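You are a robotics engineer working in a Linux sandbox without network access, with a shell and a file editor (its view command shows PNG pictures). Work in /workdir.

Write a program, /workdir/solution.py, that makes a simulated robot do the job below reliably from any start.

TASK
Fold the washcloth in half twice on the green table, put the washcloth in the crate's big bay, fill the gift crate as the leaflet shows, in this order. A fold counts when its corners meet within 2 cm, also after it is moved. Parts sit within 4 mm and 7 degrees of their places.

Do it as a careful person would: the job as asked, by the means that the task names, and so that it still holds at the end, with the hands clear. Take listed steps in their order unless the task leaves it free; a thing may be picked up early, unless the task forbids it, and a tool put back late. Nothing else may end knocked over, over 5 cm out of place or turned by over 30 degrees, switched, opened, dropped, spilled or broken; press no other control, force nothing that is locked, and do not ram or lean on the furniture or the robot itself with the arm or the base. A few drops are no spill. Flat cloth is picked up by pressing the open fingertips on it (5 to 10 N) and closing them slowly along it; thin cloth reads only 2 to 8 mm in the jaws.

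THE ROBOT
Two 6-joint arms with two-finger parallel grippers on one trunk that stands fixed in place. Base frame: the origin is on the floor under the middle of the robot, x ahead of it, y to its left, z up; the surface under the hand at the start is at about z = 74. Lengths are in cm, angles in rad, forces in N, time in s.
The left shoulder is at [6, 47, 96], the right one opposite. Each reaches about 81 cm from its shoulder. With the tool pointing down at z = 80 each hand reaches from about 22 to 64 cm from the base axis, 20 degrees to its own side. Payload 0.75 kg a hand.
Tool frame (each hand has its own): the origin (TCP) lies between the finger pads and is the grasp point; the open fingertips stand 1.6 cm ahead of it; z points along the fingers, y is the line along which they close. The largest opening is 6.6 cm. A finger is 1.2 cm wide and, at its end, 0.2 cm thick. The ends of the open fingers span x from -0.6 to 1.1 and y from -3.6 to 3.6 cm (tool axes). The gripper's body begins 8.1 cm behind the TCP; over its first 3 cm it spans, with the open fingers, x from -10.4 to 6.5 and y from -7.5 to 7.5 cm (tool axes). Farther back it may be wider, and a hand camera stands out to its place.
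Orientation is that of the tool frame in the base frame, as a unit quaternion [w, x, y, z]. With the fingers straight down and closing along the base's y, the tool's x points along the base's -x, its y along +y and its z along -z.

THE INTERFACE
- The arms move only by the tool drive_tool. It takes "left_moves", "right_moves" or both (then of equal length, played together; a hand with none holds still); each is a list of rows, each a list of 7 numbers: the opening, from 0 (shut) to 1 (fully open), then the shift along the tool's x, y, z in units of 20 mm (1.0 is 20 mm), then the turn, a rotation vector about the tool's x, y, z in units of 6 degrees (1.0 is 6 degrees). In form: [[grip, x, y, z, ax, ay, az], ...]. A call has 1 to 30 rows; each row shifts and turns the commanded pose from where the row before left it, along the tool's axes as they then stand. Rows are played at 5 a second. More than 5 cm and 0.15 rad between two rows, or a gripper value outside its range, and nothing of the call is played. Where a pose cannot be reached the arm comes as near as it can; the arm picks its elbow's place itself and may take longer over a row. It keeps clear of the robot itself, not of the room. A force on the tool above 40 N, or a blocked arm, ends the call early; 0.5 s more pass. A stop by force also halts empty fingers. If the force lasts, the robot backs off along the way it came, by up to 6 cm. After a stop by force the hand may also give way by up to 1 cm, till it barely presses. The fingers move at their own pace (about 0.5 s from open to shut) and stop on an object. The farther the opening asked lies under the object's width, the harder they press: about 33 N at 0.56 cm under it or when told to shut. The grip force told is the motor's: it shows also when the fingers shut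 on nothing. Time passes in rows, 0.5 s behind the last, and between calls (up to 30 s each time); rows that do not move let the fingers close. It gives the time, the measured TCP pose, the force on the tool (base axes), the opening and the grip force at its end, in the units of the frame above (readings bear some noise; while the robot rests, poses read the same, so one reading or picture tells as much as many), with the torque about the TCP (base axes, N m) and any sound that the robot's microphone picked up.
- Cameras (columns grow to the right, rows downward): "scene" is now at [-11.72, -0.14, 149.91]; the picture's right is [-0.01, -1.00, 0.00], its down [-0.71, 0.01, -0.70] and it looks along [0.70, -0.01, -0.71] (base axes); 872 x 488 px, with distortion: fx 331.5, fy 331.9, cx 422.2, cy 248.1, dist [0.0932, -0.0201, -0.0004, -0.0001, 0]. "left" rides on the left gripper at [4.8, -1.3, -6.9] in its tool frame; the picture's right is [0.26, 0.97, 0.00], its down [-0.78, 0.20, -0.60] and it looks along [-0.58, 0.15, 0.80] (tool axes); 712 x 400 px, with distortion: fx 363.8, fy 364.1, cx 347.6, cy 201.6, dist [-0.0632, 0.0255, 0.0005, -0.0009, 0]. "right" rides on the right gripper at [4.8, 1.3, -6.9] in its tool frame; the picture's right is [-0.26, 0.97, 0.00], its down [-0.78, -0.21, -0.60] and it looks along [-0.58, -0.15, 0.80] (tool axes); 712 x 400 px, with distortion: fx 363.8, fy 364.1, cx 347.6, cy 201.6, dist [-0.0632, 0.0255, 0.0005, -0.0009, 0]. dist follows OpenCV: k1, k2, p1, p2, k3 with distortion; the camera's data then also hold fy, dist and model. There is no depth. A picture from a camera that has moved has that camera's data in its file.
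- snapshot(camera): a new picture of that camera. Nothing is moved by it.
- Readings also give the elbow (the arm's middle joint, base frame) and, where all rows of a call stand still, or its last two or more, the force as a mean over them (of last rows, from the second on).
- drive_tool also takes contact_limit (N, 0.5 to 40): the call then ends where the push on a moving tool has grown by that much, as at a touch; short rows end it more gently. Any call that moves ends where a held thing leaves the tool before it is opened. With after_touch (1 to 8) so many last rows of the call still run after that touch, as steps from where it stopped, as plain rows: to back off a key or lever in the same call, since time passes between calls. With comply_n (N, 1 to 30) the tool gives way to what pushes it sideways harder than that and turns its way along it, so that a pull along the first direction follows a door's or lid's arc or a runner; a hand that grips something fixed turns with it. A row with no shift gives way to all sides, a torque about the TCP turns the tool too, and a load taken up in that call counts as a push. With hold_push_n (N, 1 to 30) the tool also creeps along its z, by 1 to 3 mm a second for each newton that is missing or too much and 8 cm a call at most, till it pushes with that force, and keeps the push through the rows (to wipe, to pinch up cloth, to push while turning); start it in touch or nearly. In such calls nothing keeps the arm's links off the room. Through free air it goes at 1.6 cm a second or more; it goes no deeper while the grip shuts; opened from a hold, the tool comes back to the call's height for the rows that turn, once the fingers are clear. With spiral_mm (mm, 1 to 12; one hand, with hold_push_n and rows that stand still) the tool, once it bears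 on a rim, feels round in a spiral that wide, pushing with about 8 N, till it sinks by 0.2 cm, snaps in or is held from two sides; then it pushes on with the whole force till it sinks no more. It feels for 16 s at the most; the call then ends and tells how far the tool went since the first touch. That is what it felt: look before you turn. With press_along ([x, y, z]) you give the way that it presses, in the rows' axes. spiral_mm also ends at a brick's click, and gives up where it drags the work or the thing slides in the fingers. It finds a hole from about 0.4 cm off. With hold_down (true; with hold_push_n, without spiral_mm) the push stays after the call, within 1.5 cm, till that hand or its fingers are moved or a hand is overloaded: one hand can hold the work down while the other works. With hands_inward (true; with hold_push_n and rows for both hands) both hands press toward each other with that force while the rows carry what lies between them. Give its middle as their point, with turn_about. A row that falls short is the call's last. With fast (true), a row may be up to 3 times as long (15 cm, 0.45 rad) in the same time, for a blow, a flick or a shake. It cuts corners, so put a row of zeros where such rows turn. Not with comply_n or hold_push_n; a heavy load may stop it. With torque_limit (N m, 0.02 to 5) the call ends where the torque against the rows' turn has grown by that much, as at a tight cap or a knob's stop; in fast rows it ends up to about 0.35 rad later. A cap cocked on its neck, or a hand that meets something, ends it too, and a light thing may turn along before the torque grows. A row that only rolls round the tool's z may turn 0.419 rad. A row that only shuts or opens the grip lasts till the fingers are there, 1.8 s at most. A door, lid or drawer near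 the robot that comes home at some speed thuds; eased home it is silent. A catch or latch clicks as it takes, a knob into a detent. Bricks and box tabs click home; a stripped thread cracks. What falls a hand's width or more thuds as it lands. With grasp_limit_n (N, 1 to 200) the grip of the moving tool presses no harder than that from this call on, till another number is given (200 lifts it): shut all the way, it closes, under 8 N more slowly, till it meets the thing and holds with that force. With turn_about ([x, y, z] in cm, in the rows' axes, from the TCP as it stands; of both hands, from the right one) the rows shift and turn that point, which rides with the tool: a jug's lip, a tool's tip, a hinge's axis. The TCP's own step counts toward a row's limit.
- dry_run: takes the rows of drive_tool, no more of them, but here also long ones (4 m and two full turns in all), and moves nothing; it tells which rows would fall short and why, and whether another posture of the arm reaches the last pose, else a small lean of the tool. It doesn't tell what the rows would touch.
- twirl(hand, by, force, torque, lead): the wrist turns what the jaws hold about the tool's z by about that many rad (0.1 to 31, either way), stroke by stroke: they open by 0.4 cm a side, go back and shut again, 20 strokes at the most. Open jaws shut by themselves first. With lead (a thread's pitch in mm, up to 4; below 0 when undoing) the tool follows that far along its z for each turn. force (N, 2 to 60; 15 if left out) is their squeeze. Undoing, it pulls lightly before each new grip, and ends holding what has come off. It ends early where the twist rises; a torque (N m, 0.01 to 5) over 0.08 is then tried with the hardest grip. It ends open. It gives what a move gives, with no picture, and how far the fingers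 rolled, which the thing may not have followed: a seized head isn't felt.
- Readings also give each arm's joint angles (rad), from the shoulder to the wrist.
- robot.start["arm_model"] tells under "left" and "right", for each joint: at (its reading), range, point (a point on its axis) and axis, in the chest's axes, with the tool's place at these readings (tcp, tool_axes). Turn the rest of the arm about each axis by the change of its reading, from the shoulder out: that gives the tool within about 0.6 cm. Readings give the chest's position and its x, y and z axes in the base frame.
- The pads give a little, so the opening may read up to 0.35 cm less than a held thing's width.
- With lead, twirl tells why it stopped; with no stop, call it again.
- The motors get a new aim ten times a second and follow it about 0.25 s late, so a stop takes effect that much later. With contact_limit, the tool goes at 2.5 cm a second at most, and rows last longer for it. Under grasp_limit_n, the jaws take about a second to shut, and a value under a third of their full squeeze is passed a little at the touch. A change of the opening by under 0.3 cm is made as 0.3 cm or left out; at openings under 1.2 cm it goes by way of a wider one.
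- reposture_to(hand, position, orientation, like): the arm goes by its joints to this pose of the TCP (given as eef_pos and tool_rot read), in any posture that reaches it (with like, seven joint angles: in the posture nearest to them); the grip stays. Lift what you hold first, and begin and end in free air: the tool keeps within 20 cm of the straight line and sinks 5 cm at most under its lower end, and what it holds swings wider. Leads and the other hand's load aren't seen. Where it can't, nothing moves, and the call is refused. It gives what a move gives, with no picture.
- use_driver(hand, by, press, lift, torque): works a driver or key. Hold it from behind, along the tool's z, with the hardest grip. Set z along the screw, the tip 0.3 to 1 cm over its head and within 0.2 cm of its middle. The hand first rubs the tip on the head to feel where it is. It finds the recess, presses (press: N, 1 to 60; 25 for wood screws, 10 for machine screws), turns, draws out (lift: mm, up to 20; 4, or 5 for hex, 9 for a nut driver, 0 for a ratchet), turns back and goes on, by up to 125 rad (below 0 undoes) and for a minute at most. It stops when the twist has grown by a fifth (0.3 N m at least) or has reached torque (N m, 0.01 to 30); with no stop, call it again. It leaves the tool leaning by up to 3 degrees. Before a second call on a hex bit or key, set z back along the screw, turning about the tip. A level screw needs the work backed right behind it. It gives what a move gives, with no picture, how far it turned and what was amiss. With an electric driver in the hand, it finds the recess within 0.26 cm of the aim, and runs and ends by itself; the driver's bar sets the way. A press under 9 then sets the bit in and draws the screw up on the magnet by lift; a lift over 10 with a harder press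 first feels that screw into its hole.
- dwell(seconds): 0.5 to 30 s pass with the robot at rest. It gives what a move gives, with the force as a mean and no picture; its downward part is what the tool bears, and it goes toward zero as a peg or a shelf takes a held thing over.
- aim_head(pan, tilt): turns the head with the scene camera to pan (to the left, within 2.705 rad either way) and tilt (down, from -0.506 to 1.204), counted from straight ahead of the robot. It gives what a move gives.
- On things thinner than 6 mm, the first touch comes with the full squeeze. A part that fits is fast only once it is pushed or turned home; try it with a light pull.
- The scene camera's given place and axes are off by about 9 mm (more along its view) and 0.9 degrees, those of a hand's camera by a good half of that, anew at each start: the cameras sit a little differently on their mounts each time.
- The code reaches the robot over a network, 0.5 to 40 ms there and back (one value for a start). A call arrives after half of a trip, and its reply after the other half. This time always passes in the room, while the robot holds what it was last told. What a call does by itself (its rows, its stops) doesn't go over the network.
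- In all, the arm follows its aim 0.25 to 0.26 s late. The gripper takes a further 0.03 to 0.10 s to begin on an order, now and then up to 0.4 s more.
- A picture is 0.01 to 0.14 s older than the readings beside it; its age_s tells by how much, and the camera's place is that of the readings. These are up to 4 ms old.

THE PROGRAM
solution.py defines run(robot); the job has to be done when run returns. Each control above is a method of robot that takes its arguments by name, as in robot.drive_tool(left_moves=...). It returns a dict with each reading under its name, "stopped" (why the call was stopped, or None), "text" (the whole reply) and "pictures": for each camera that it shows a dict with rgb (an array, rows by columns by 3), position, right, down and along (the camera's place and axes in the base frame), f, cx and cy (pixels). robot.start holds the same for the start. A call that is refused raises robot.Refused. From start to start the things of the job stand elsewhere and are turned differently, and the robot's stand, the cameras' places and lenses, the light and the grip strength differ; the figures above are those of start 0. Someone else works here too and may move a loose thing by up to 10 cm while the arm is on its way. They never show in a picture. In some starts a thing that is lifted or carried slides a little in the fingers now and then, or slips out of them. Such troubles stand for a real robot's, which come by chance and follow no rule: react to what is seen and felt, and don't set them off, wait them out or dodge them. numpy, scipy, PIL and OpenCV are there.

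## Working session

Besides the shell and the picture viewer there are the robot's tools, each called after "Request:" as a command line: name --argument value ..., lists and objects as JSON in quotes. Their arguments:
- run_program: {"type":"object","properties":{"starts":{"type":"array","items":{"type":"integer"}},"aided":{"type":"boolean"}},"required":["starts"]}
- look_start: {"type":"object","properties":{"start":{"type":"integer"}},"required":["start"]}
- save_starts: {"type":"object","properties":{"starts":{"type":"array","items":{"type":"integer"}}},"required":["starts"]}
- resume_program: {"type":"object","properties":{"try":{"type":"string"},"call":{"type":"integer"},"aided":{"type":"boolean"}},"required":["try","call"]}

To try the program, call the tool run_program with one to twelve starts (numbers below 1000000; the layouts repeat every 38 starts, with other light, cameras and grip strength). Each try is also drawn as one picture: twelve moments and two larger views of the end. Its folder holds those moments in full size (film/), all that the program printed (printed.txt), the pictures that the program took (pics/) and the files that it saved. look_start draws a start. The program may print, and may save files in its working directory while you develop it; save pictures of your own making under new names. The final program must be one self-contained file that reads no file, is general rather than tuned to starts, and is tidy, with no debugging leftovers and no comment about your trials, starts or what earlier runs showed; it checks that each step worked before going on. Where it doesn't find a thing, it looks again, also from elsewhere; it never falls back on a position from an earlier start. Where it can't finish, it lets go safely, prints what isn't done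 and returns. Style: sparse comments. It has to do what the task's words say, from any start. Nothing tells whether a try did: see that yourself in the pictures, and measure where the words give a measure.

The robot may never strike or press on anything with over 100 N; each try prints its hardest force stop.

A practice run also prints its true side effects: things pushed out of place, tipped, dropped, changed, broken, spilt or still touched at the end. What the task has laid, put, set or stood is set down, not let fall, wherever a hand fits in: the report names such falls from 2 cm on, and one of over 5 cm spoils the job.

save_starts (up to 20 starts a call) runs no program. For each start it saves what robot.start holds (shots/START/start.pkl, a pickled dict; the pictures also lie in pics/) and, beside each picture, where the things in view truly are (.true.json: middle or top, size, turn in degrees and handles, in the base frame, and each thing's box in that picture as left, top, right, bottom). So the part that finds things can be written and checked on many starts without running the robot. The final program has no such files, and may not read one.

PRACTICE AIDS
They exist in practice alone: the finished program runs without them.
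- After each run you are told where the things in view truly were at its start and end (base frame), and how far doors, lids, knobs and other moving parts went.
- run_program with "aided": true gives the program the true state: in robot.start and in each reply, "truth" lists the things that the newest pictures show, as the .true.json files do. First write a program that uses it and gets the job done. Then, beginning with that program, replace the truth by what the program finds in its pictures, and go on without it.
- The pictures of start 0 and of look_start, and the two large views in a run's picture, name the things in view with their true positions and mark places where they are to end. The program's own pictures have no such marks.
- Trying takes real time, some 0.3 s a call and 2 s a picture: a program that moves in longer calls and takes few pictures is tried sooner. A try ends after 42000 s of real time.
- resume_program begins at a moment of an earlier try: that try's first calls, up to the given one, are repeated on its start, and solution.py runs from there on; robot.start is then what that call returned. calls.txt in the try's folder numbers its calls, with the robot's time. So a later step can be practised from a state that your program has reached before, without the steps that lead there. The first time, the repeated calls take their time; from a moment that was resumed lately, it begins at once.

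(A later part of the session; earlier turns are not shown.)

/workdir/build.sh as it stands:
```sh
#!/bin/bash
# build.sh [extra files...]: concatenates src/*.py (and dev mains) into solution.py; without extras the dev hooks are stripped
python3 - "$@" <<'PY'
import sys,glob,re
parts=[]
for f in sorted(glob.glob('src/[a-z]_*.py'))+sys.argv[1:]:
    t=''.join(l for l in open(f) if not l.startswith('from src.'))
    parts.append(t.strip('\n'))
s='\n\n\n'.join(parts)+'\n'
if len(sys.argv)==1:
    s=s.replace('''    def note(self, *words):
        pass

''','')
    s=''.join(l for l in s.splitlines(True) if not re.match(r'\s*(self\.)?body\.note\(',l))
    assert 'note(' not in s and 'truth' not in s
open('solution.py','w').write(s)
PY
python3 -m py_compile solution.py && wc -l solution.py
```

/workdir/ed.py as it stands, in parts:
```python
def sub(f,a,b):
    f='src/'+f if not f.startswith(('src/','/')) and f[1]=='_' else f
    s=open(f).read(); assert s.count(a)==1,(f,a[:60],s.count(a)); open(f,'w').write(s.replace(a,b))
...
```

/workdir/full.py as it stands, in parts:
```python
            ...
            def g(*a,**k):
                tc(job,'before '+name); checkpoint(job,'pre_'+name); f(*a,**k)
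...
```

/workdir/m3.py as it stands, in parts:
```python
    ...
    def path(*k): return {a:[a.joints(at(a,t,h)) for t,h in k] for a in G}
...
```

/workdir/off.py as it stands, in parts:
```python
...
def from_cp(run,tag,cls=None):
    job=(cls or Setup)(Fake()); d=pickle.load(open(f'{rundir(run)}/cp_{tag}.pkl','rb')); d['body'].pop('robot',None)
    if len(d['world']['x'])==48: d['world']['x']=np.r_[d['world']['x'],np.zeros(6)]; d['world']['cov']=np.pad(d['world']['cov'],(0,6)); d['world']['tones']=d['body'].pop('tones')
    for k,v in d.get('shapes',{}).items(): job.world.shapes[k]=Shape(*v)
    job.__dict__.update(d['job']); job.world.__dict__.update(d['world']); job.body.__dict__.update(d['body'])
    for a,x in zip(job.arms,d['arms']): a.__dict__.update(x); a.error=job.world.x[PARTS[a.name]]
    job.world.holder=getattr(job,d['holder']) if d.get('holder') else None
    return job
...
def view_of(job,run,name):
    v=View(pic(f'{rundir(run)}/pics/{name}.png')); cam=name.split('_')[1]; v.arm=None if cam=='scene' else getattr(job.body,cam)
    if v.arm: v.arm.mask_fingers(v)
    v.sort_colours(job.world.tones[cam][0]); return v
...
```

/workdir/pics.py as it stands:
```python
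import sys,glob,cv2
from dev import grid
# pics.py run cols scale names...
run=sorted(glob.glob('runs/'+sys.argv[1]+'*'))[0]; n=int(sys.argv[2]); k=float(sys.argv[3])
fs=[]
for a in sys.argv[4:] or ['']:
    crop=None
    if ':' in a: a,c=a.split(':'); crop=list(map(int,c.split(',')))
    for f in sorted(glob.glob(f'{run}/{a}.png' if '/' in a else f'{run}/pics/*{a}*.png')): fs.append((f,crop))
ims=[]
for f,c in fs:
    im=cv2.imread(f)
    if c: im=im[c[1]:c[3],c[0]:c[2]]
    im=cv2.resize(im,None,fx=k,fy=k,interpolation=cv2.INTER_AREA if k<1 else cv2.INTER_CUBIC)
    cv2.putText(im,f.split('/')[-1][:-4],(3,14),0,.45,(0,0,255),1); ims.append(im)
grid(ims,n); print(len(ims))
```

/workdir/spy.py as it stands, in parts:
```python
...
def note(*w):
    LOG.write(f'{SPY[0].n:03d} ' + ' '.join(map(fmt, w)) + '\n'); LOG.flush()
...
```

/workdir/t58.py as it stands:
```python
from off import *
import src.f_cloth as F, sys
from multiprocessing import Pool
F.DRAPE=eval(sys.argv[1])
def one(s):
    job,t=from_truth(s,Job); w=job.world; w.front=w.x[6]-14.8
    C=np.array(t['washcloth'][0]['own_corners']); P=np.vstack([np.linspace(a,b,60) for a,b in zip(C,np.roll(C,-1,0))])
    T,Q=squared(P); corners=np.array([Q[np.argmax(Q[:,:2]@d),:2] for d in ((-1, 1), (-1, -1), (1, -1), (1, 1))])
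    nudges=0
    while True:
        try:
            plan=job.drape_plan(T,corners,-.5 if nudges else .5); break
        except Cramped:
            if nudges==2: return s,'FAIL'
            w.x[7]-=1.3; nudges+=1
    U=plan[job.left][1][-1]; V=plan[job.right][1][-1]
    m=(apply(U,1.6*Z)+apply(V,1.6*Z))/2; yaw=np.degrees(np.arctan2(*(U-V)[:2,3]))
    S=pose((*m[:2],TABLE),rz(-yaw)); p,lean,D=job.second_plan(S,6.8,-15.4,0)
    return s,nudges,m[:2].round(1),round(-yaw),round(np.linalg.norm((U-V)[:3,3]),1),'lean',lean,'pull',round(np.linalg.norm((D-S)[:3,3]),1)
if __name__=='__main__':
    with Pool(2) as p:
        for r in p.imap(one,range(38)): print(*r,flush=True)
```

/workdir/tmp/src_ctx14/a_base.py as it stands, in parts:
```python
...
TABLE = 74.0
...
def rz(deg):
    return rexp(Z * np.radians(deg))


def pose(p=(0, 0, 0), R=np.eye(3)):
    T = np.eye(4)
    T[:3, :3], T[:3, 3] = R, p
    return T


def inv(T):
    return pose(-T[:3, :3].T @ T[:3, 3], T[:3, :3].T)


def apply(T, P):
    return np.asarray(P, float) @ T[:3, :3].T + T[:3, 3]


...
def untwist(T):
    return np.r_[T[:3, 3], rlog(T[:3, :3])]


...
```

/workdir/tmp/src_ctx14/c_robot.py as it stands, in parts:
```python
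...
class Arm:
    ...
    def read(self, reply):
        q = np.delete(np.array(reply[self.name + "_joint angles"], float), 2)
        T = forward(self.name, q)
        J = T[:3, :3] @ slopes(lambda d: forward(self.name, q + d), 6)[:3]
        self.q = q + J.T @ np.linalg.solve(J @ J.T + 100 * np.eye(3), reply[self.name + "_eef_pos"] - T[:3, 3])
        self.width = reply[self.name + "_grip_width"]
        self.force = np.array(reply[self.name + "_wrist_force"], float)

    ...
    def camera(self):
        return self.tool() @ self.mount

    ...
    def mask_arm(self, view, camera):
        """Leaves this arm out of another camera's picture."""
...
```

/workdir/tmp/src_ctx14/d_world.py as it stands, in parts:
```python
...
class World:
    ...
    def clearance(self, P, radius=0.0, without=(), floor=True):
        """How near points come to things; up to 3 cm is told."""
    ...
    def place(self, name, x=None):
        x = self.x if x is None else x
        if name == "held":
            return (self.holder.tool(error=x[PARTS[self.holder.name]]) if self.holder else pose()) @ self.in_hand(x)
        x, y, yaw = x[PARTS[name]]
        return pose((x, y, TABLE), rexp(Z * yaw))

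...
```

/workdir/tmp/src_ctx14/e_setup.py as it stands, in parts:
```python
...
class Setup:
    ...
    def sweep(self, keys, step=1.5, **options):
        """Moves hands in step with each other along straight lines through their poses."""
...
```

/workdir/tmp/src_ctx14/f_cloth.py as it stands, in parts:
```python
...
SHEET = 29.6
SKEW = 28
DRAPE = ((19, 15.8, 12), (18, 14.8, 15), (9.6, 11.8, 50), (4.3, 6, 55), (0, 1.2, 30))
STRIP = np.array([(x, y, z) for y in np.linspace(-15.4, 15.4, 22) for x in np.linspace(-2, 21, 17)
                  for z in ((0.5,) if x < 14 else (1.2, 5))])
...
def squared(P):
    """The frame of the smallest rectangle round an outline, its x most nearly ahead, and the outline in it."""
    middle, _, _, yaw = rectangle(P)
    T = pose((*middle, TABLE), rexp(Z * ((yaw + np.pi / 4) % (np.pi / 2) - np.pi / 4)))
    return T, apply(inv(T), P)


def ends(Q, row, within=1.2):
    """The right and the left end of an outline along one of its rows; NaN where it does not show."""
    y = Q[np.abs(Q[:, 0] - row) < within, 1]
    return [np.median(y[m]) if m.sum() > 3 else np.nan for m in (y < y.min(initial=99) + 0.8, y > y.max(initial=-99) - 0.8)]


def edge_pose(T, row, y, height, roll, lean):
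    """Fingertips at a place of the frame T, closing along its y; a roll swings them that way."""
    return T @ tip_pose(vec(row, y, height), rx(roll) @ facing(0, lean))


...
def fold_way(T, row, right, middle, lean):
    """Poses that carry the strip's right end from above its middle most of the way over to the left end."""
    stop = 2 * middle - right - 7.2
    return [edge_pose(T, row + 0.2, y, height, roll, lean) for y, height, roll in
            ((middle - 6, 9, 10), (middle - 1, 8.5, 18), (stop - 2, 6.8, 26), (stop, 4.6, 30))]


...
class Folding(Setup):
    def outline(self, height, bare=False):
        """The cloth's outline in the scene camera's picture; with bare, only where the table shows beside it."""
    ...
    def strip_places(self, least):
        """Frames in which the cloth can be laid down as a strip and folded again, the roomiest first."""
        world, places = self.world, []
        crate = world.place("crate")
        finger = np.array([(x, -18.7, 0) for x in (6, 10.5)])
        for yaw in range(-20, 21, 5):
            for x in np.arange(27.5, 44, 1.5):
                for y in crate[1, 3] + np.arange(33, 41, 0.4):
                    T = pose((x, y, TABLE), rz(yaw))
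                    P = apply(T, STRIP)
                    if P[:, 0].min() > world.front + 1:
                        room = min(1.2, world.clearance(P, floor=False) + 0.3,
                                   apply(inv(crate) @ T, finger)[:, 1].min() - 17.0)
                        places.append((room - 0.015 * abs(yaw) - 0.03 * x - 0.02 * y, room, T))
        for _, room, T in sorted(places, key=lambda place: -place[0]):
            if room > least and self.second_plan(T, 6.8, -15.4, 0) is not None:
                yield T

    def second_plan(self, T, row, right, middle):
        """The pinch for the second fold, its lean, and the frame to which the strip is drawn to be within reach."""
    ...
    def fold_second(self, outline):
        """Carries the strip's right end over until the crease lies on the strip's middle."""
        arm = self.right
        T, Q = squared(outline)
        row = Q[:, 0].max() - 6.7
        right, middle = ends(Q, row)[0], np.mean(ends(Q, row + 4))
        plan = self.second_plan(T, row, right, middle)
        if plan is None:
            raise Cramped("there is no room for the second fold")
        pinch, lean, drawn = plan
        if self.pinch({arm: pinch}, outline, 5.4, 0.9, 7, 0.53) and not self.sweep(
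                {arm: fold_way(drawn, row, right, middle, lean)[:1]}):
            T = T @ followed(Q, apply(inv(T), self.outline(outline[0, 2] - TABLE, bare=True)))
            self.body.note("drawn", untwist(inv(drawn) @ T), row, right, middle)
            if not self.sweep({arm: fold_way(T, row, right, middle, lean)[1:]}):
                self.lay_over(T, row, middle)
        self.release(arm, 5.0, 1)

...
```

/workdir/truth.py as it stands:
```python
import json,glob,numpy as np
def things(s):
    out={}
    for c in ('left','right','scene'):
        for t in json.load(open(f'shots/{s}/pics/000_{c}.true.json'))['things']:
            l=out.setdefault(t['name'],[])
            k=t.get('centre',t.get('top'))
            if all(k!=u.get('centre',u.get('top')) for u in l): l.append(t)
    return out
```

Request:
resume_program --try "085_start52" --call 46 --aided true

```text
start 52: the program ran to its end; ended at 122 s after 46 calls; force stops 0; side effects: none; picture: runs/086_start52/film.png
truly, at the start (base frame, cm): washcloth middle [40.6, 7.0, 74.4], its own corners [[26.1, 22.1, 74.3], [25.3, -7.4, 74.3], [54.6, -7.9, 74.4], [55.9, 21.0, 74.3]], 100% lying open; green table top [65.5, -3.0, 74.0], turned -90.0 degrees; crate's big bay top [38.3, -23.3, 74.6], turned -90.0 degrees; long divider middle [38.8, 35.3, 76.5], turned -59.0 degrees; short divider middle [33.3, 35.7, 76.5], turned -59.0 degrees; short divider middle [29.4, 33.4, 76.5], turned -59.0 degrees; gift card middle [36.8, 25.7, 77.2], turned -59.0 degrees; bath oil bottle middle [58.4, -38.6, 78.9], turned 176.0 degrees; bath foam bottle middle [59.2, -47.2, 78.9], turned 171.0 degrees; bath salt jar middle [64.5, -13.5, 77.7], turned -125.0 degrees; body scrub jar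 middle [62.3, -23.5, 77.7], turned 150.0 degrees; body butter jar middle [53.4, -20.8, 77.2], turned -75.0 degrees; clay mask jar middle [71.8, -46.3, 77.2], turned -25.0 degrees; gift crate middle [38.0, -30.0, 76.6], turned -90.0 degrees; divider rack middle [34.9, 33.0, 74.7], turned -59.0 degrees
truly, at the end (base frame, cm): washcloth middle [41.0, 5.4, 75.2], its own corners [[46.9, 12.4, 74.3], [46.4, 13.0, 76.2], [47.0, 13.6, 75.4], [47.5, 13.8, 74.7]], 27% lying open; green table top [65.5, -3.0, 74.0], turned -90.0 degrees; crate's big bay top [38.4, -24.5, 74.6], turned -90.0 degrees; long divider middle [38.8, 35.3, 76.5], turned -59.0 degrees; short divider middle [33.3, 35.7, 76.5], turned -59.0 degrees; short divider middle [29.4, 33.4, 76.5], turned -59.0 degrees; gift card middle [36.8, 25.7, 77.2], turned -59.0 degrees; bath oil bottle middle [58.4, -38.6, 78.9], turned 176.0 degrees; bath foam bottle middle [59.2, -47.2, 78.9], turned 171.0 degrees; bath salt jar middle [64.5, -13.5, 77.7], turned -125.0 degrees; body scrub jar middle [62.3, -23.5, 77.7], turned 150.0 degrees; body butter jar middle [53.4, -20.8, 77.2], turned -75.0 degrees; clay mask jar middle [71.8, -46.3, 77.2], turned -25.0 degrees; divider rack middle [34.9, 33.0, 74.7], turned -59.0 degrees; gift crate middle [38.2, -31.2, 76.6], turned -90.0 degrees; gift leaflet middle [82.0, -3.3, 87.3], turned -87.0 degrees
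```

```bash
cd /workdir && cat runs/086_start52/log.txt | grep -v -E "jar|fit|observe" | cut -c1-200; ls runs/086_start52/pics | grep png | tr '\n' ' '; python3 pics.py 086_start52 2 1.3 left right
```

```text
048 ST start bot [ 6.51 14.39  0.3 ] 2nd [ 7.25 15.72  0.8 ] 3rd [  6.55 -13.97   0.9 ] top [  5.8 -15.4   0.4] tip [-13.94 -54.05  23.34] top-3rd [-0.75 -1.43 -0.5 ] w 1.82
051 ST play bot [ 6.51 14.39  0.3 ] 2nd [ 7.25 15.72  0.8 ] 3rd [  6.55 -13.97   0.9 ] top [  5.8 -15.4   0.4] tip [  1.13 -12.96   3.79] top-3rd [-0.75 -1.43 -0.5 ] w 5.42
053 ST play bot [ 6.51 14.39  0.3 ] 2nd [ 7.25 15.72  0.8 ] 3rd [  6.55 -13.97   0.9 ] top [  5.8 -15.4   0.4] tip [  1.15 -13.48   3.3 ] top-3rd [-0.75 -1.43 -0.5 ] w 5.42
055 ST play bot [ 6.51 14.39  0.3 ] 2nd [ 7.25 15.72  0.8 ] 3rd [  6.55 -13.97   0.9 ] top [  5.8 -15.4   0.4] tip [  1.3  -13.16   3.45] top-3rd [-0.75 -1.43 -0.5 ] w 5.42
057 ST play bot [ 6.51 14.39  0.3 ] 2nd [ 7.25 15.72  0.8 ] 3rd [  6.55 -13.97   0.9 ] top [  5.8 -15.4   0.4] tip [  1.04 -13.27   3.36] top-3rd [-0.75 -1.43 -0.5 ] w 5.42
059 ST play bot [ 6.51 14.39  0.3 ] 2nd [ 7.25 15.72  0.8 ] 3rd [  6.55 -13.97   0.9 ] top [  5.8 -15.4   0.4] tip [  0.89 -13.24   3.39] top-3rd [-0.75 -1.43 -0.5 ] w 5.42
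062 ST play bot [ 6.51 14.39  0.3 ] 2nd [ 7.25 15.72  0.8 ] 3rd [  6.55 -13.97   0.9 ] top [  5.8 -15.4   0.4] tip [  1.11 -13.09   0.58] top-3rd [-0.75 -1.43 -0.5 ] w 5.43
064 ST play bot [ 6.51 14.39  0.3 ] 2nd [ 7.25 15.72  0.8 ] 3rd [  6.56 -13.87   0.8 ] top [  5.81 -15.3    0.4 ] tip [  1.24 -13.     0.31] top-3rd [-0.75 -1.43 -0.4 ] w 5.42
066 ST play bot [ 6.5  14.29  0.3 ] 2nd [ 7.24 15.62  0.8 ] 3rd [  6.52 -11.35   4.  ] top [  3.57 -13.66   0.6 ] tip [  1.62 -10.71   0.52] top-3rd [-2.96 -2.3  -3.4 ] w 0.68
066 pinch None (([-0.45  0.24 -0.04] 0.68))
068 ST play bot [ 6.59 14.18  0.3 ] 2nd [ 7.33 15.51  0.8 ] 3rd [  6.63 -10.36   6.5 ] top [  3.88 -13.59   3.4 ] tip [  1.34 -10.89   3.25] top-3rd [-2.75 -3.23 -3.1 ] w 0.63
069 lifted None (0.63)
071 ST play bot [7.3  5.66 0.3 ] 2nd [8.13 6.88 0.8 ] 3rd [  6.8 -15.4  12.3] top [  3.88 -19.32   9.  ] tip [  1.46 -16.44   9.02] top-3rd [-2.92 -3.92 -3.3 ] w 0.63
072 drawn [ 0.35  1.94  0.    0.    0.   -0.03] 1.15 -15.35 0.04
074 ST play bot [7.3  5.66 0.3 ] 2nd [8.14 6.98 0.8 ] 3rd [7.15 0.35 8.1 ] top [ 4.57 -3.1   3.8 ] tip [ 1.96 -0.57  4.67] top-3rd [-2.57 -3.45 -4.3 ] w 0.63
075 crease high -0.20 15.29
077 ST play bot [7.3  5.66 0.3 ] 2nd [8.14 6.98 0.8 ] 3rd [6.75 1.39 6.5 ] top [ 5.02 -2.65  2.5 ] tip [ 2.   -0.06  2.66] top-3rd [-1.73 -4.04 -4.  ] w 0.63
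079 ST play bot [7.21 5.77 0.3 ] 2nd [8.06 7.09 0.8 ] 3rd [6.82 1.99 6.4 ] top [ 4.79 -2.02  2.4 ] tip [1.94 0.61 2.61] top-3rd [-2.03 -4.01 -4.  ] w 0.63
082 ST play bot [7.3  6.56 0.3 ] 2nd [8.04 7.89 0.8 ] 3rd [6.9  2.78 6.4 ] top [ 4.87 -1.23  2.4 ] tip [2.04 1.44 2.63] top-3rd [-2.03 -4.01 -4.  ] w 0.63
085 ST play bot [7.31 6.66 0.3 ] 2nd [8.05 7.99 0.8 ] 3rd [6.75 3.3  6.6 ] top [ 5.03 -0.64  2.4 ] tip [2.02 1.92 2.75] top-3rd [-1.72 -3.94 -4.2 ] w 0.63
087 ST play bot [7.31 6.66 0.3 ] 2nd [8.05 7.99 0.7 ] 3rd [7.53 7.85 1.4 ] top [6.87 7.31 2.2 ] tip [1.34 0.43 9.55] top-3rd [-0.66 -0.53  0.8 ] w 5.02
090 ST parked bot [7.31 6.66 0.3 ] 2nd [8.05 7.99 0.7 ] 3rd [7.53 7.85 1.4 ] top [6.87 7.31 2.2 ] tip [-13.71 -53.83  23.69] top-3rd [-0.66 -0.53  0.8 ] w 5.02
059_scene.png 060_scene.png 061_scene.png 062_scene.png 064_scene.png 066_scene.png 068_scene.png 070_scene.png 072_scene.png 073_scene.png 075_scene.png 077_scene.png 079_scene.png 081_scene.png 084_scene.png 085_scene.png 087_scene.png 088_scene.png 090_scene.png 092_scene.png 093_scene.png 095_scene.png 096_scene.png 098_scene.png 100_scene.png 101_right.png 103_scene.png 105_left.png 2
```

View /workdir/tmp/m.png

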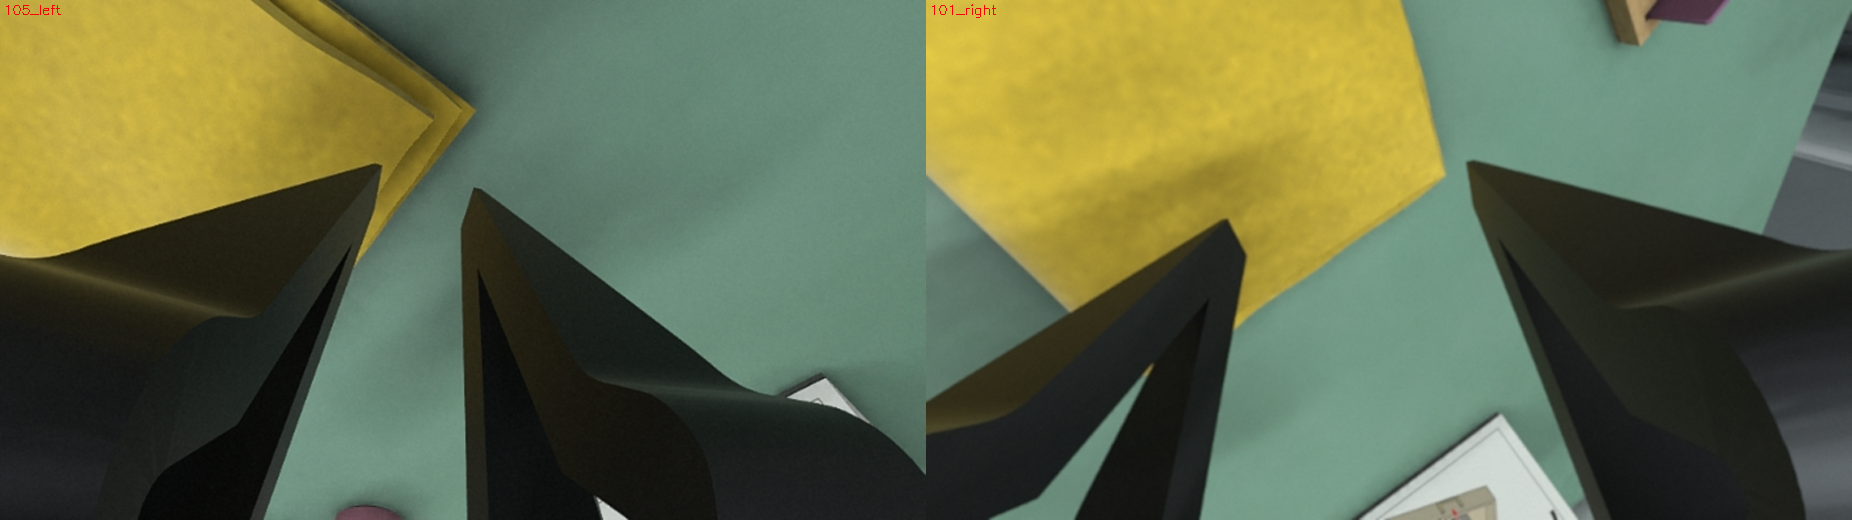

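```bash
cd /workdir && cat off.py; head -60 runs/085_start52/calls.txt | tail -12; grep -n "def look" -A22 src/d_world.py; grep -n "def camera" -A10 src/d_world.py
```

```text
"""offline helpers: a job from a checkpoint or from the truth, pictures from run folders"""
import glob,json,pickle,importlib,sys
import numpy as np,cv2
from truth import things
M=importlib.import_module('src.'+sorted(glob.glob('src/[a-z]_*.py'))[-1][4:-3]); globals().update({k:v for k,v in vars(M).items() if k[0]!='_'})
np.set_printoptions(precision=2,suppress=True,linewidth=200)
class Fake:
    Refused=Exception
    def __init__(s,n=0): s.start=pickle.load(open(f'shots/{n}/start.pkl','rb'))
def rundir(run): return sorted(glob.glob(f'runs/{run}*'))[0]
def from_cp(run,tag,cls=None):
    job=(cls or Setup)(Fake()); d=pickle.load(open(f'{rundir(run)}/cp_{tag}.pkl','rb')); d['body'].pop('robot',None)
    if len(d['world']['x'])==48: d['world']['x']=np.r_[d['world']['x'],np.zeros(6)]; d['world']['cov']=np.pad(d['world']['cov'],(0,6)); d['world']['tones']=d['body'].pop('tones')
    for k,v in d.get('shapes',{}).items(): job.world.shapes[k]=Shape(*v)
    job.__dict__.update(d['job']); job.world.__dict__.update(d['world']); job.body.__dict__.update(d['body'])
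    for a,x in zip(job.arms,d['arms']): a.__dict__.update(x); a.error=job.world.x[PARTS[a.name]]
    job.world.holder=getattr(job,d['holder']) if d.get('holder') else None
    return job
def pic(path):
    p=json.load(open(path[:-4]+'.json')); p['rgb']=cv2.imread(path)[...,::-1]; return p
def view_of(job,run,name):
    v=View(pic(f'{rundir(run)}/pics/{name}.png')); cam=name.split('_')[1]; v.arm=None if cam=='scene' else getattr(job.body,cam)
    if v.arm: v.arm.mask_fingers(v)
    v.sort_colours(job.world.tones[cam][0]); return v
NAMES={'orange':'bath oil bottle','blue':'bath foam bottle','pink':'bath salt jar','green':'body scrub jar','white':'body butter jar','black':'clay mask jar'}
def mid(t): return np.array(t.get('centre',t.get('top')))
def from_truth(s,cls=None):
    job=(cls or Setup)(Fake(s)); t=things(s); w=job.world
    yaw=lambda n: np.radians([v for k,v in t[n][0].items() if 'yaw' in k or 'turn' in k][0])
    w.x[PARTS['crate']]=*(mid(t["crate's big bay"][0])[:2]-(0,6.7)),0
    if 'divider rack' not in t: t['divider rack']=[dict(t['long divider'][0])]; r=t['divider rack'][0]; r['centre']=mid(r)-rz(r['yaw'])@vec(0,4.5,0)
    w.x[PARTS['rack']]=*mid(t['divider rack'][0])[:2],yaw('divider rack'); w.found={'crate','rack'}
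    w.jars={k:vec(*mid(t[n][0])[:2],74) for k,n in NAMES.items() if n in t}
    if 'gift leaflet' in t:
        R=rexp(Z*(yaw('gift leaflet')+np.pi/2)); w.leaflet=pose(vec(*mid(t['gift leaflet'][0])[:2],74)-R@vec(9.7,0,0),R@ry(20))
    for a in job.arms: a.aim=a.q=a.joints(pose((36,45*a.side,101),DOWN))
    return job,t
49 88.9 s drive_tool
50 88.9 s snapshot
51 90.5 s drive_tool
52 91.9 s drive_tool
53 95.2 s drive_tool
54 96.3 s drive_tool
55 97.0 s reposture_to
56 98.8 s drive_tool
57 98.8 s snapshot
58 101.9 s drive_tool
59 101.9 s snapshot
60 103.4 s drive_tool
97:    def look(self, arm=None):
98-        name = arm.name if arm else "scene"
99-        view = View(self.body.robot.snapshot(camera=name)["pictures"][name])
100-        view.arm = arm
101-        for other in self.body.arms:
102-            if other is arm:
103-                arm.mask_fingers(view)
104-            else:
105-                other.mask_arm(view, self.camera(view))
106-        tone, share = view.table_tone()
107-        if share > self.tones.get(name, (0, -1))[1]:
108-            self.tones[name] = tone, share
109-        view.sort_colours(self.tones[name][0])
110-        return view
111-
112-    def hold(self, arm, shape, grip, doubt):
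113-        """From now on a shape rides with a hand, at about the pose grip in its frame; with no hand it stands there."""
114-        self.drop()
115-        self.holder, self.grip, self.shapes["held"] = arm, grip, shape
116-        self.reset("held", 0, doubt)
117-        if arm:
118-            arm.load = apply(grip, shape.hull[::1 + len(shape.hull) // 120])
119-
155:    def camera(self, view, x=None):
156-        x = self.x if x is None else x
157-        if view.arm:
158-            return view.arm.tool(error=x[PARTS[view.arm.name]]) @ view.arm.mount
159-        return view.told @ twist(x[PARTS["scene"]])
160-
161-    def reset(self, name, value, doubt):
162-        part = PARTS[name]
163-        self.x[part] = value
164-        self.cov[part], self.cov[:, part] = 0, 0
165-        self.cov[part, part] = np.diag(vec(*doubt) ** 2)
```

```bash
cd /workdir && cat > t59.py <<'E'
from off import *
import re,os
for d in sorted(glob.glob('runs/0[6-9]*')):
    if not os.path.exists(d+'/cp_pre_fold_second.pkl'): continue
    t=open(d+'/log.txt').read(); g=lambda k:[np.array(m.split(),float).reshape(4,3) for m in re.findall(r'CORNERS '+k+r' \[([^\]]*)\]',t)]
    if not g('before stow') or not g('before fold_first'): continue
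    n=int(re.findall(r'CHECKPOINT pre_fold_second call (\d+)',t)[-1])
    k=sum('snapshot' in l for l in open(d+'/times.txt') if int(l.split()[0])<=n)
    ps=[p for p in sorted(glob.glob(d+'/pics/*.png')) if '/000_' not in p]
    job=from_cp(d[5:],'pre_fold_second',Job); v=view_of(job,d[5:],os.path.basename(ps[k-1])[:-4])
    for a in job.arms: a.mask_arm(v,job.world.camera(v))
    job.world.look=lambda: v
    T,Q=squared(job.outline(.8))
    C0=g('before fold_first')[0][:,:2]; e=C0-C0.mean(0); o=[np.argmax(e@k) for k in ((-1,1),(1,1),(1,-1),(-1,-1))]
    A=apply(inv(T),g('before fold_second')[-1][o]); B=apply(inv(T),g('before stow')[-1][o])
    r,l=ends(Q,Q[:,0].max()-6.7)
    far=lambda y:np.median(Q[(abs(Q[:,1]-y)<1)&(Q[:,0]>3),0]); near=lambda y:np.median(Q[(abs(Q[:,1]-y)<1)&(Q[:,0]<-3),0])
    print(d[5:],'true L-R',round(A[1,0]-A[2,0],2),round(A[0,0]-A[3,0],2),'seen',round(far(l-2)-far(r+3.4),2),'bow',round(far(0)-(far(l-2)+far(r+3.4))/2,2),round(near(0)-(near(l-2)+near(r+3.4))/2,2),'| after 3rd-2nd',round(B[2,0]-B[1,0],2),'top-bot',round(B[3,0]-B[0,0],2),re.findall(r'drawn (\[[^\]]*\])',t),re.findall(r'lifted None \(([\d.]+)\)',t))
E
python3 t59.py
```

```text
060_start90 true L-R -1.01 1.63 seen -0.66 bow 0.67 -0.1 | after 3rd-2nd 0.99 top-bot -1.47 ['[-0.03  2.81  0.    0.    0.   -0.02]'] ['0.68', '1.37']
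069_start59 true L-R 0.76 -0.04 seen 0.3 bow 0.45 0.27 | after 3rd-2nd 0.17 top-bot 1.18 ['[ 0.96  2.63  0.    0.    0.   -0.05]'] ['0.77', '1.15']
069_start63 true L-R 0.78 0.38 seen 0.5 bow 0.51 0.31 | after 3rd-2nd 0.19 top-bot 0.59 ['[-0.07  1.21  0.    0.    0.   -0.02]'] ['0.63', '1.15']
071_start43 true L-R 0.34 0.04 seen 0.29 bow 0.45 0.29 | after 3rd-2nd 0.24 top-bot 0.51 ['[ 0.43  2.17  0.    0.    0.   -0.02]'] ['0.68', '1.33']
071_start49 true L-R 0.32 0.09 seen 0.31 bow 0.57 0.23 | after 3rd-2nd -0.89 top-bot 0.02 ['[ 0.47  2.65  0.    0.    0.   -0.03]'] ['0.74', '1.39']
071_start51 true L-R 0.78 0.56 seen 0.29 bow 0.75 0.56 | after 3rd-2nd -0.62 top-bot -0.17 ['[-0.34  2.06  0.    0.    0.   -0.06]'] ['0.63', '1.29']
073_start42 true L-R 0.94 -0.05 seen 0.47 bow 0.35 -0.03 | after 3rd-2nd -0.99 top-bot 0.4 ['[-0.2  -0.49  0.    0.    0.   -0.02]'] ['0.60', '1.00']
073_start81 true L-R 0.5 -0.1 seen 0.34 bow 0.58 0.26 | after 3rd-2nd 0.14 top-bot 0.66 ['[ 0.24  2.84  0.    0.    0.   -0.03]'] ['0.70', '1.16']
073_start87 true L-R 0.12 -0.21 seen 0.25 bow 0.62 0.26 | after 3rd-2nd -0.4 top-bot 0.48 ['[ 0.7   2.51  0.    0.    0.   -0.  ]'] ['0.72']
073_start97 true L-R 0.98 0.88 seen 0.56 bow 0.56 0.38 | after 3rd-2nd -0.5 top-bot -0.1 ['[ 0.03  2.33  0.    0.    0.   -0.04]'] ['0.65', '1.17']
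075_start119 true L-R 0.55 0.05 seen 0.37 bow 0.52 0.38 | after 3rd-2nd 0.0 top-bot 0.48 ['[ 0.03  2.12  0.    0.    0.   -0.02]'] ['0.60', '1.09']
075_start125 true L-R 0.46 0.5 seen 0.51 bow 0.41 0.09 | after 3rd-2nd -0.76 top-bot -0.8 ['[-0.02  2.71  0.    0.    0.   -0.02]'] ['0.58', '1.12']
075_start135 true L-R 0.33 -0.07 seen 0.22 bow 0.48 0.32 | after 3rd-2nd -0.2 top-bot 0.2 ['[ 0.15  2.45  0.    0.    0.   -0.05]'] ['0.65', '1.03']
075_start80 true L-R 0.88 0.2 seen 0.28 bow 0.39 0.18 | after 3rd-2nd -1.05 top-bot 0.27 ['[-0.11 -0.2   0.    0.    0.   -0.01]'] ['0.64', '1.15']
080_start38 true L-R 0.19 -0.01 seen 0.45 bow 0.57 0.25 | after 3rd-2nd -0.8 top-bot 0.1 ['[-0.03  2.56  0.    0.    0.   -0.05]'] ['0.68', '1.33']
080_start39 true L-R 0.87 0.17 seen 0.49 bow 0.49 0.27 | after 3rd-2nd -1.3 top-bot -0.4 ['[ 0.1   2.18  0.    0.    0.   -0.04]'] ['0.67', '1.26']
080_start48 true L-R -1.19 -3.5 seen -1.21 bow 1.03 -0.83 | after 3rd-2nd 1.02 top-bot 2.23 ['[-1.47  4.97  0.    0.    0.   -0.12]'] ['0.70', '1.11']
080_start65 true L-R 0.7 0.4 seen 0.24 bow 0.6 0.45 | after 3rd-2nd -0.3 top-bot -1.7 ['[ 1.03  2.31  0.    0.    0.   -0.03]'] ['0.70', '1.38']
081_start48 true L-R -0.57 -2.08 seen -0.53 bow 0.69 -0.46 | after 3rd-2nd 0.44 top-bot 0.48 ['[-0.35  4.33  0.    0.    0.   -0.06]'] ['0.59', '0.92']
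081_start58 true L-R 0.63 -0.27 seen 0.2 bow 0.49 0.18 | after 3rd-2nd -0.4 top-bot 0.5 ['[-0.37  1.95  0.    0.    0.   -0.03]'] ['0.65', '1.39']
081_start65 true L-R 0.66 0.35 seen 0.31 bow 0.57 0.36 | after 3rd-2nd -0.62 top-bot -0.1 ['[ 0.09  2.1   0.    0.    0.   -0.03]'] ['0.61', '1.26']
085_start38 true L-R 0.36 0.16 seen 0.39 bow 0.44 0.41 | after 3rd-2nd -0.51 top-bot -0.2 ['[-0.06  2.18  0.    0.    0.   -0.04]'] ['0.65', '1.41']
085_start39 true L-R 0.51 0.31 seen 0.33 bow 0.62 0.51 | after 3rd-2nd -0.5 top-bot -0.1 ['[ 0.43  2.79  0.    0.    0.   -0.04]'] ['0.63', '1.04']
085_start41 true L-R 0.57 0.27 seen 0.45 bow 0.34 0.15 | after 3rd-2nd -0.59 top-bot -0.2 ['[-0.03 -0.14  0.    0.    0.   -0.  ]'] ['0.63', '1.08']
085_start46 true L-R 0.49 0.29 seen 0.26 bow 0.44 0.44 | after 3rd-2nd 0.09 top-bot 0.49 ['[ 0.48  2.44  0.    0.    0.   -0.02]'] ['0.64', '1.36']
085_start52 true L-R 0.7 0.71 seen 0.6 bow 0.65 0.63 | after 3rd-2nd -0.54 top-bot -0.95 ['[-0.01  2.07  0.    0.    0.   -0.05]'] ['0.84', '1.31']
```

```bash
cd /workdir && cat > tmp/e.py <<'E'
from ed import *
f='f_cloth.py'
sub(f,'SKEW = 28','SKEW = 33')
sub(f,'DRAPE = ((19, 15.8, 12), (18, 14.8, 15), (9.6, 11.8, 50), (4.3, 6, 55), (0, 1.2, 30))','DRAPE = ((19, 15.8, 35), (18, 14.8, 42), (9.6, 11.8, 62), (4.3, 6, 58), (0, 1.2, 30))')
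sub(f,'''def edge_pose(T, row''','''def far_edge(Q, y):
    return Q[np.abs(Q[:, 1] - y) < 1, 0].max()


def edge_pose(T, row''')
sub(f,'''        for yaw in range(-20, 21, 5):
            for x in np.arange(27.5, 44, 1.5):
                for y in crate[1, 3] + np.arange(33, 41, 0.4):
                    T = pose((x, y, TABLE), rz(yaw))
                    P = apply(T, STRIP)
                    if P[:, 0].min() > world.front + 1:
                        room = min(1.2, world.clearance(P, floor=False) + 0.3,
                                   apply(inv(crate) @ T, finger)[:, 1].min() - 17.0)
                        places.append((room - 0.015 * abs(yaw) - 0.03 * x - 0.02 * y, room, T))
        for _, room, T in sorted(places, key=lambda place: -place[0]):
            if room > least and self.second_plan(T, 6.8, -15.4, 0) is not None:
                yield T
''','''        for yaw, x, y in product(range(-20, 21, 5), np.arange(27.5, 44, 1.5), crate[1, 3] + np.arange(33, 41, 0.4)):
            T = pose((x, y, TABLE), rz(yaw))
            P = apply(T, STRIP)
            if P[:, 0].min() > world.front + 1 and (least < 0 or (abs(yaw) <= 10 and x < 37)):
                room = min(1.2, world.clearance(P, floor=False) + 0.3, apply(inv(crate) @ T, finger)[:, 1].min() - 17.0)
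                places.append((room - 0.025 * abs(yaw) - 0.06 * x - 0.02 * y, room, T))
        for _, room, T in sorted(places, key=lambda place: -place[0]):
            if room > least and self.second_plan(T, 6.8, -15.4, 0) is not None:
                yield T
''')
sub(f,'''            self.body.note("drawn", untwist(inv(drawn) @ T), row, right, middle)
            if not self.sweep({arm: fold_way(T, row, right, middle, lean)[1:]}):
''','''            across = np.clip(far_edge(Q, Q[:, 1].max() - 2) - far_edge(Q, right + 3.4), -1.5, 1.5)
            self.body.note("drawn", untwist(inv(drawn) @ T), row, right, middle, across)
            if not self.sweep({arm: fold_way(T, row + across, right, middle, lean)[1:]}):
''')
E
python3 -c "exec(open('tmp/e.py').read())" && sed -i 's/^F.DRAPE=.*//' t58.py && python3 t58.py | tr '\n' ';' && ./build.sh spy.py kit.py full.py lab2.py m35.py
```

```text
0 1 [32.   5.3] 0 22.0 lean 5 pull 7.5;1 1 [32.   5.7] 0 21.9 lean 5 pull 7.5;2 0 [32. -3.] 0 21.9 lean 5 pull 0.0;3 0 [32. -3.] 0 21.9 lean 5 pull 0.0;4 0 [35.  -3.8] 5 22.0 lean 5 pull 1.5;5 0 [32.  2.] 0 21.9 lean 5 pull 4.5;6 0 [32. -3.] 0 21.9 lean 5 pull 0.0;7 0 [32.  7.] 0 21.9 lean 5 pull 9.0;8 0 [32.  7.] 0 21.9 lean 5 pull 9.0;9 0 [32.  7.] 0 22.1 lean 5 pull 9.0;10 1 [32.   5.3] 0 21.9 lean 5 pull 7.5;11 0 [36.5  5.4] 10 21.9 lean 15 pull 9.0;12 0 [32.  7.] 0 21.9 lean 5 pull 9.0;13 1 [33.5  6.1] -5 22.1 lean 5 pull 9.0;14 0 [36.5  5.4] 10 22.0 lean 15 pull 9.0;15 0 [35.   6.2] 5 21.9 lean 5 pull 12.0;16 0 [32.  2.] 0 21.9 lean 5 pull 4.5;17 0 [32.  7.] 0 21.8 lean 5 pull 9.0;18 0 [32.  2.] 0 21.9 lean 5 pull 4.5;19 0 [32.  7.] 0 21.9 lean 5 pull 9.0;20 1 [38.   3.7] 15 21.8 lean 15 pull 9.0;21 0 [33.5  7.4] -5 22.1 lean 5 pull 10.5;22 0 [32. -3.] 0 21.9 lean 5 pull 0.0;23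 0 [32.  7.] 0 21.9 lean 5 pull 9.0;24 0 [32.  7.] 0 21.9 lean 5 pull 9.0;25 0 [32. -3.] 0 21.9 lean 5 pull 0.0;26 0 [32. -3.] 0 21.9 lean 5 pull 0.0;27 1 [33.5  6.1] -5 21.8 lean 5 pull 9.0;28 0 [32.  7.] 0 21.9 lean 5 pull 9.0;29 0 [32.  7.] 0 22.0 lean 5 pull 9.0;30 0 [35.  5.] 10 21.9 lean 5 pull 10.5;31 0 [32.  7.] 0 21.9 lean 5 pull 9.0;32 0 [32.   6.6] 0 21.9 lean 5 pull 9.0;33 1 [38.  -0.1] 5 21.9 lean 5 pull 7.5;34 0 [32.   6.6] 0 21.9 lean 5 pull 9.0;35 0 [32.  2.] 0 21.9 lean 5 pull 4.5;36 0 [32.  7.] 0 21.9 lean 5 pull 9.0;37 0 [32.  7.] 0 21.9 lean 5 pull 9.0;2417 solution.py
```

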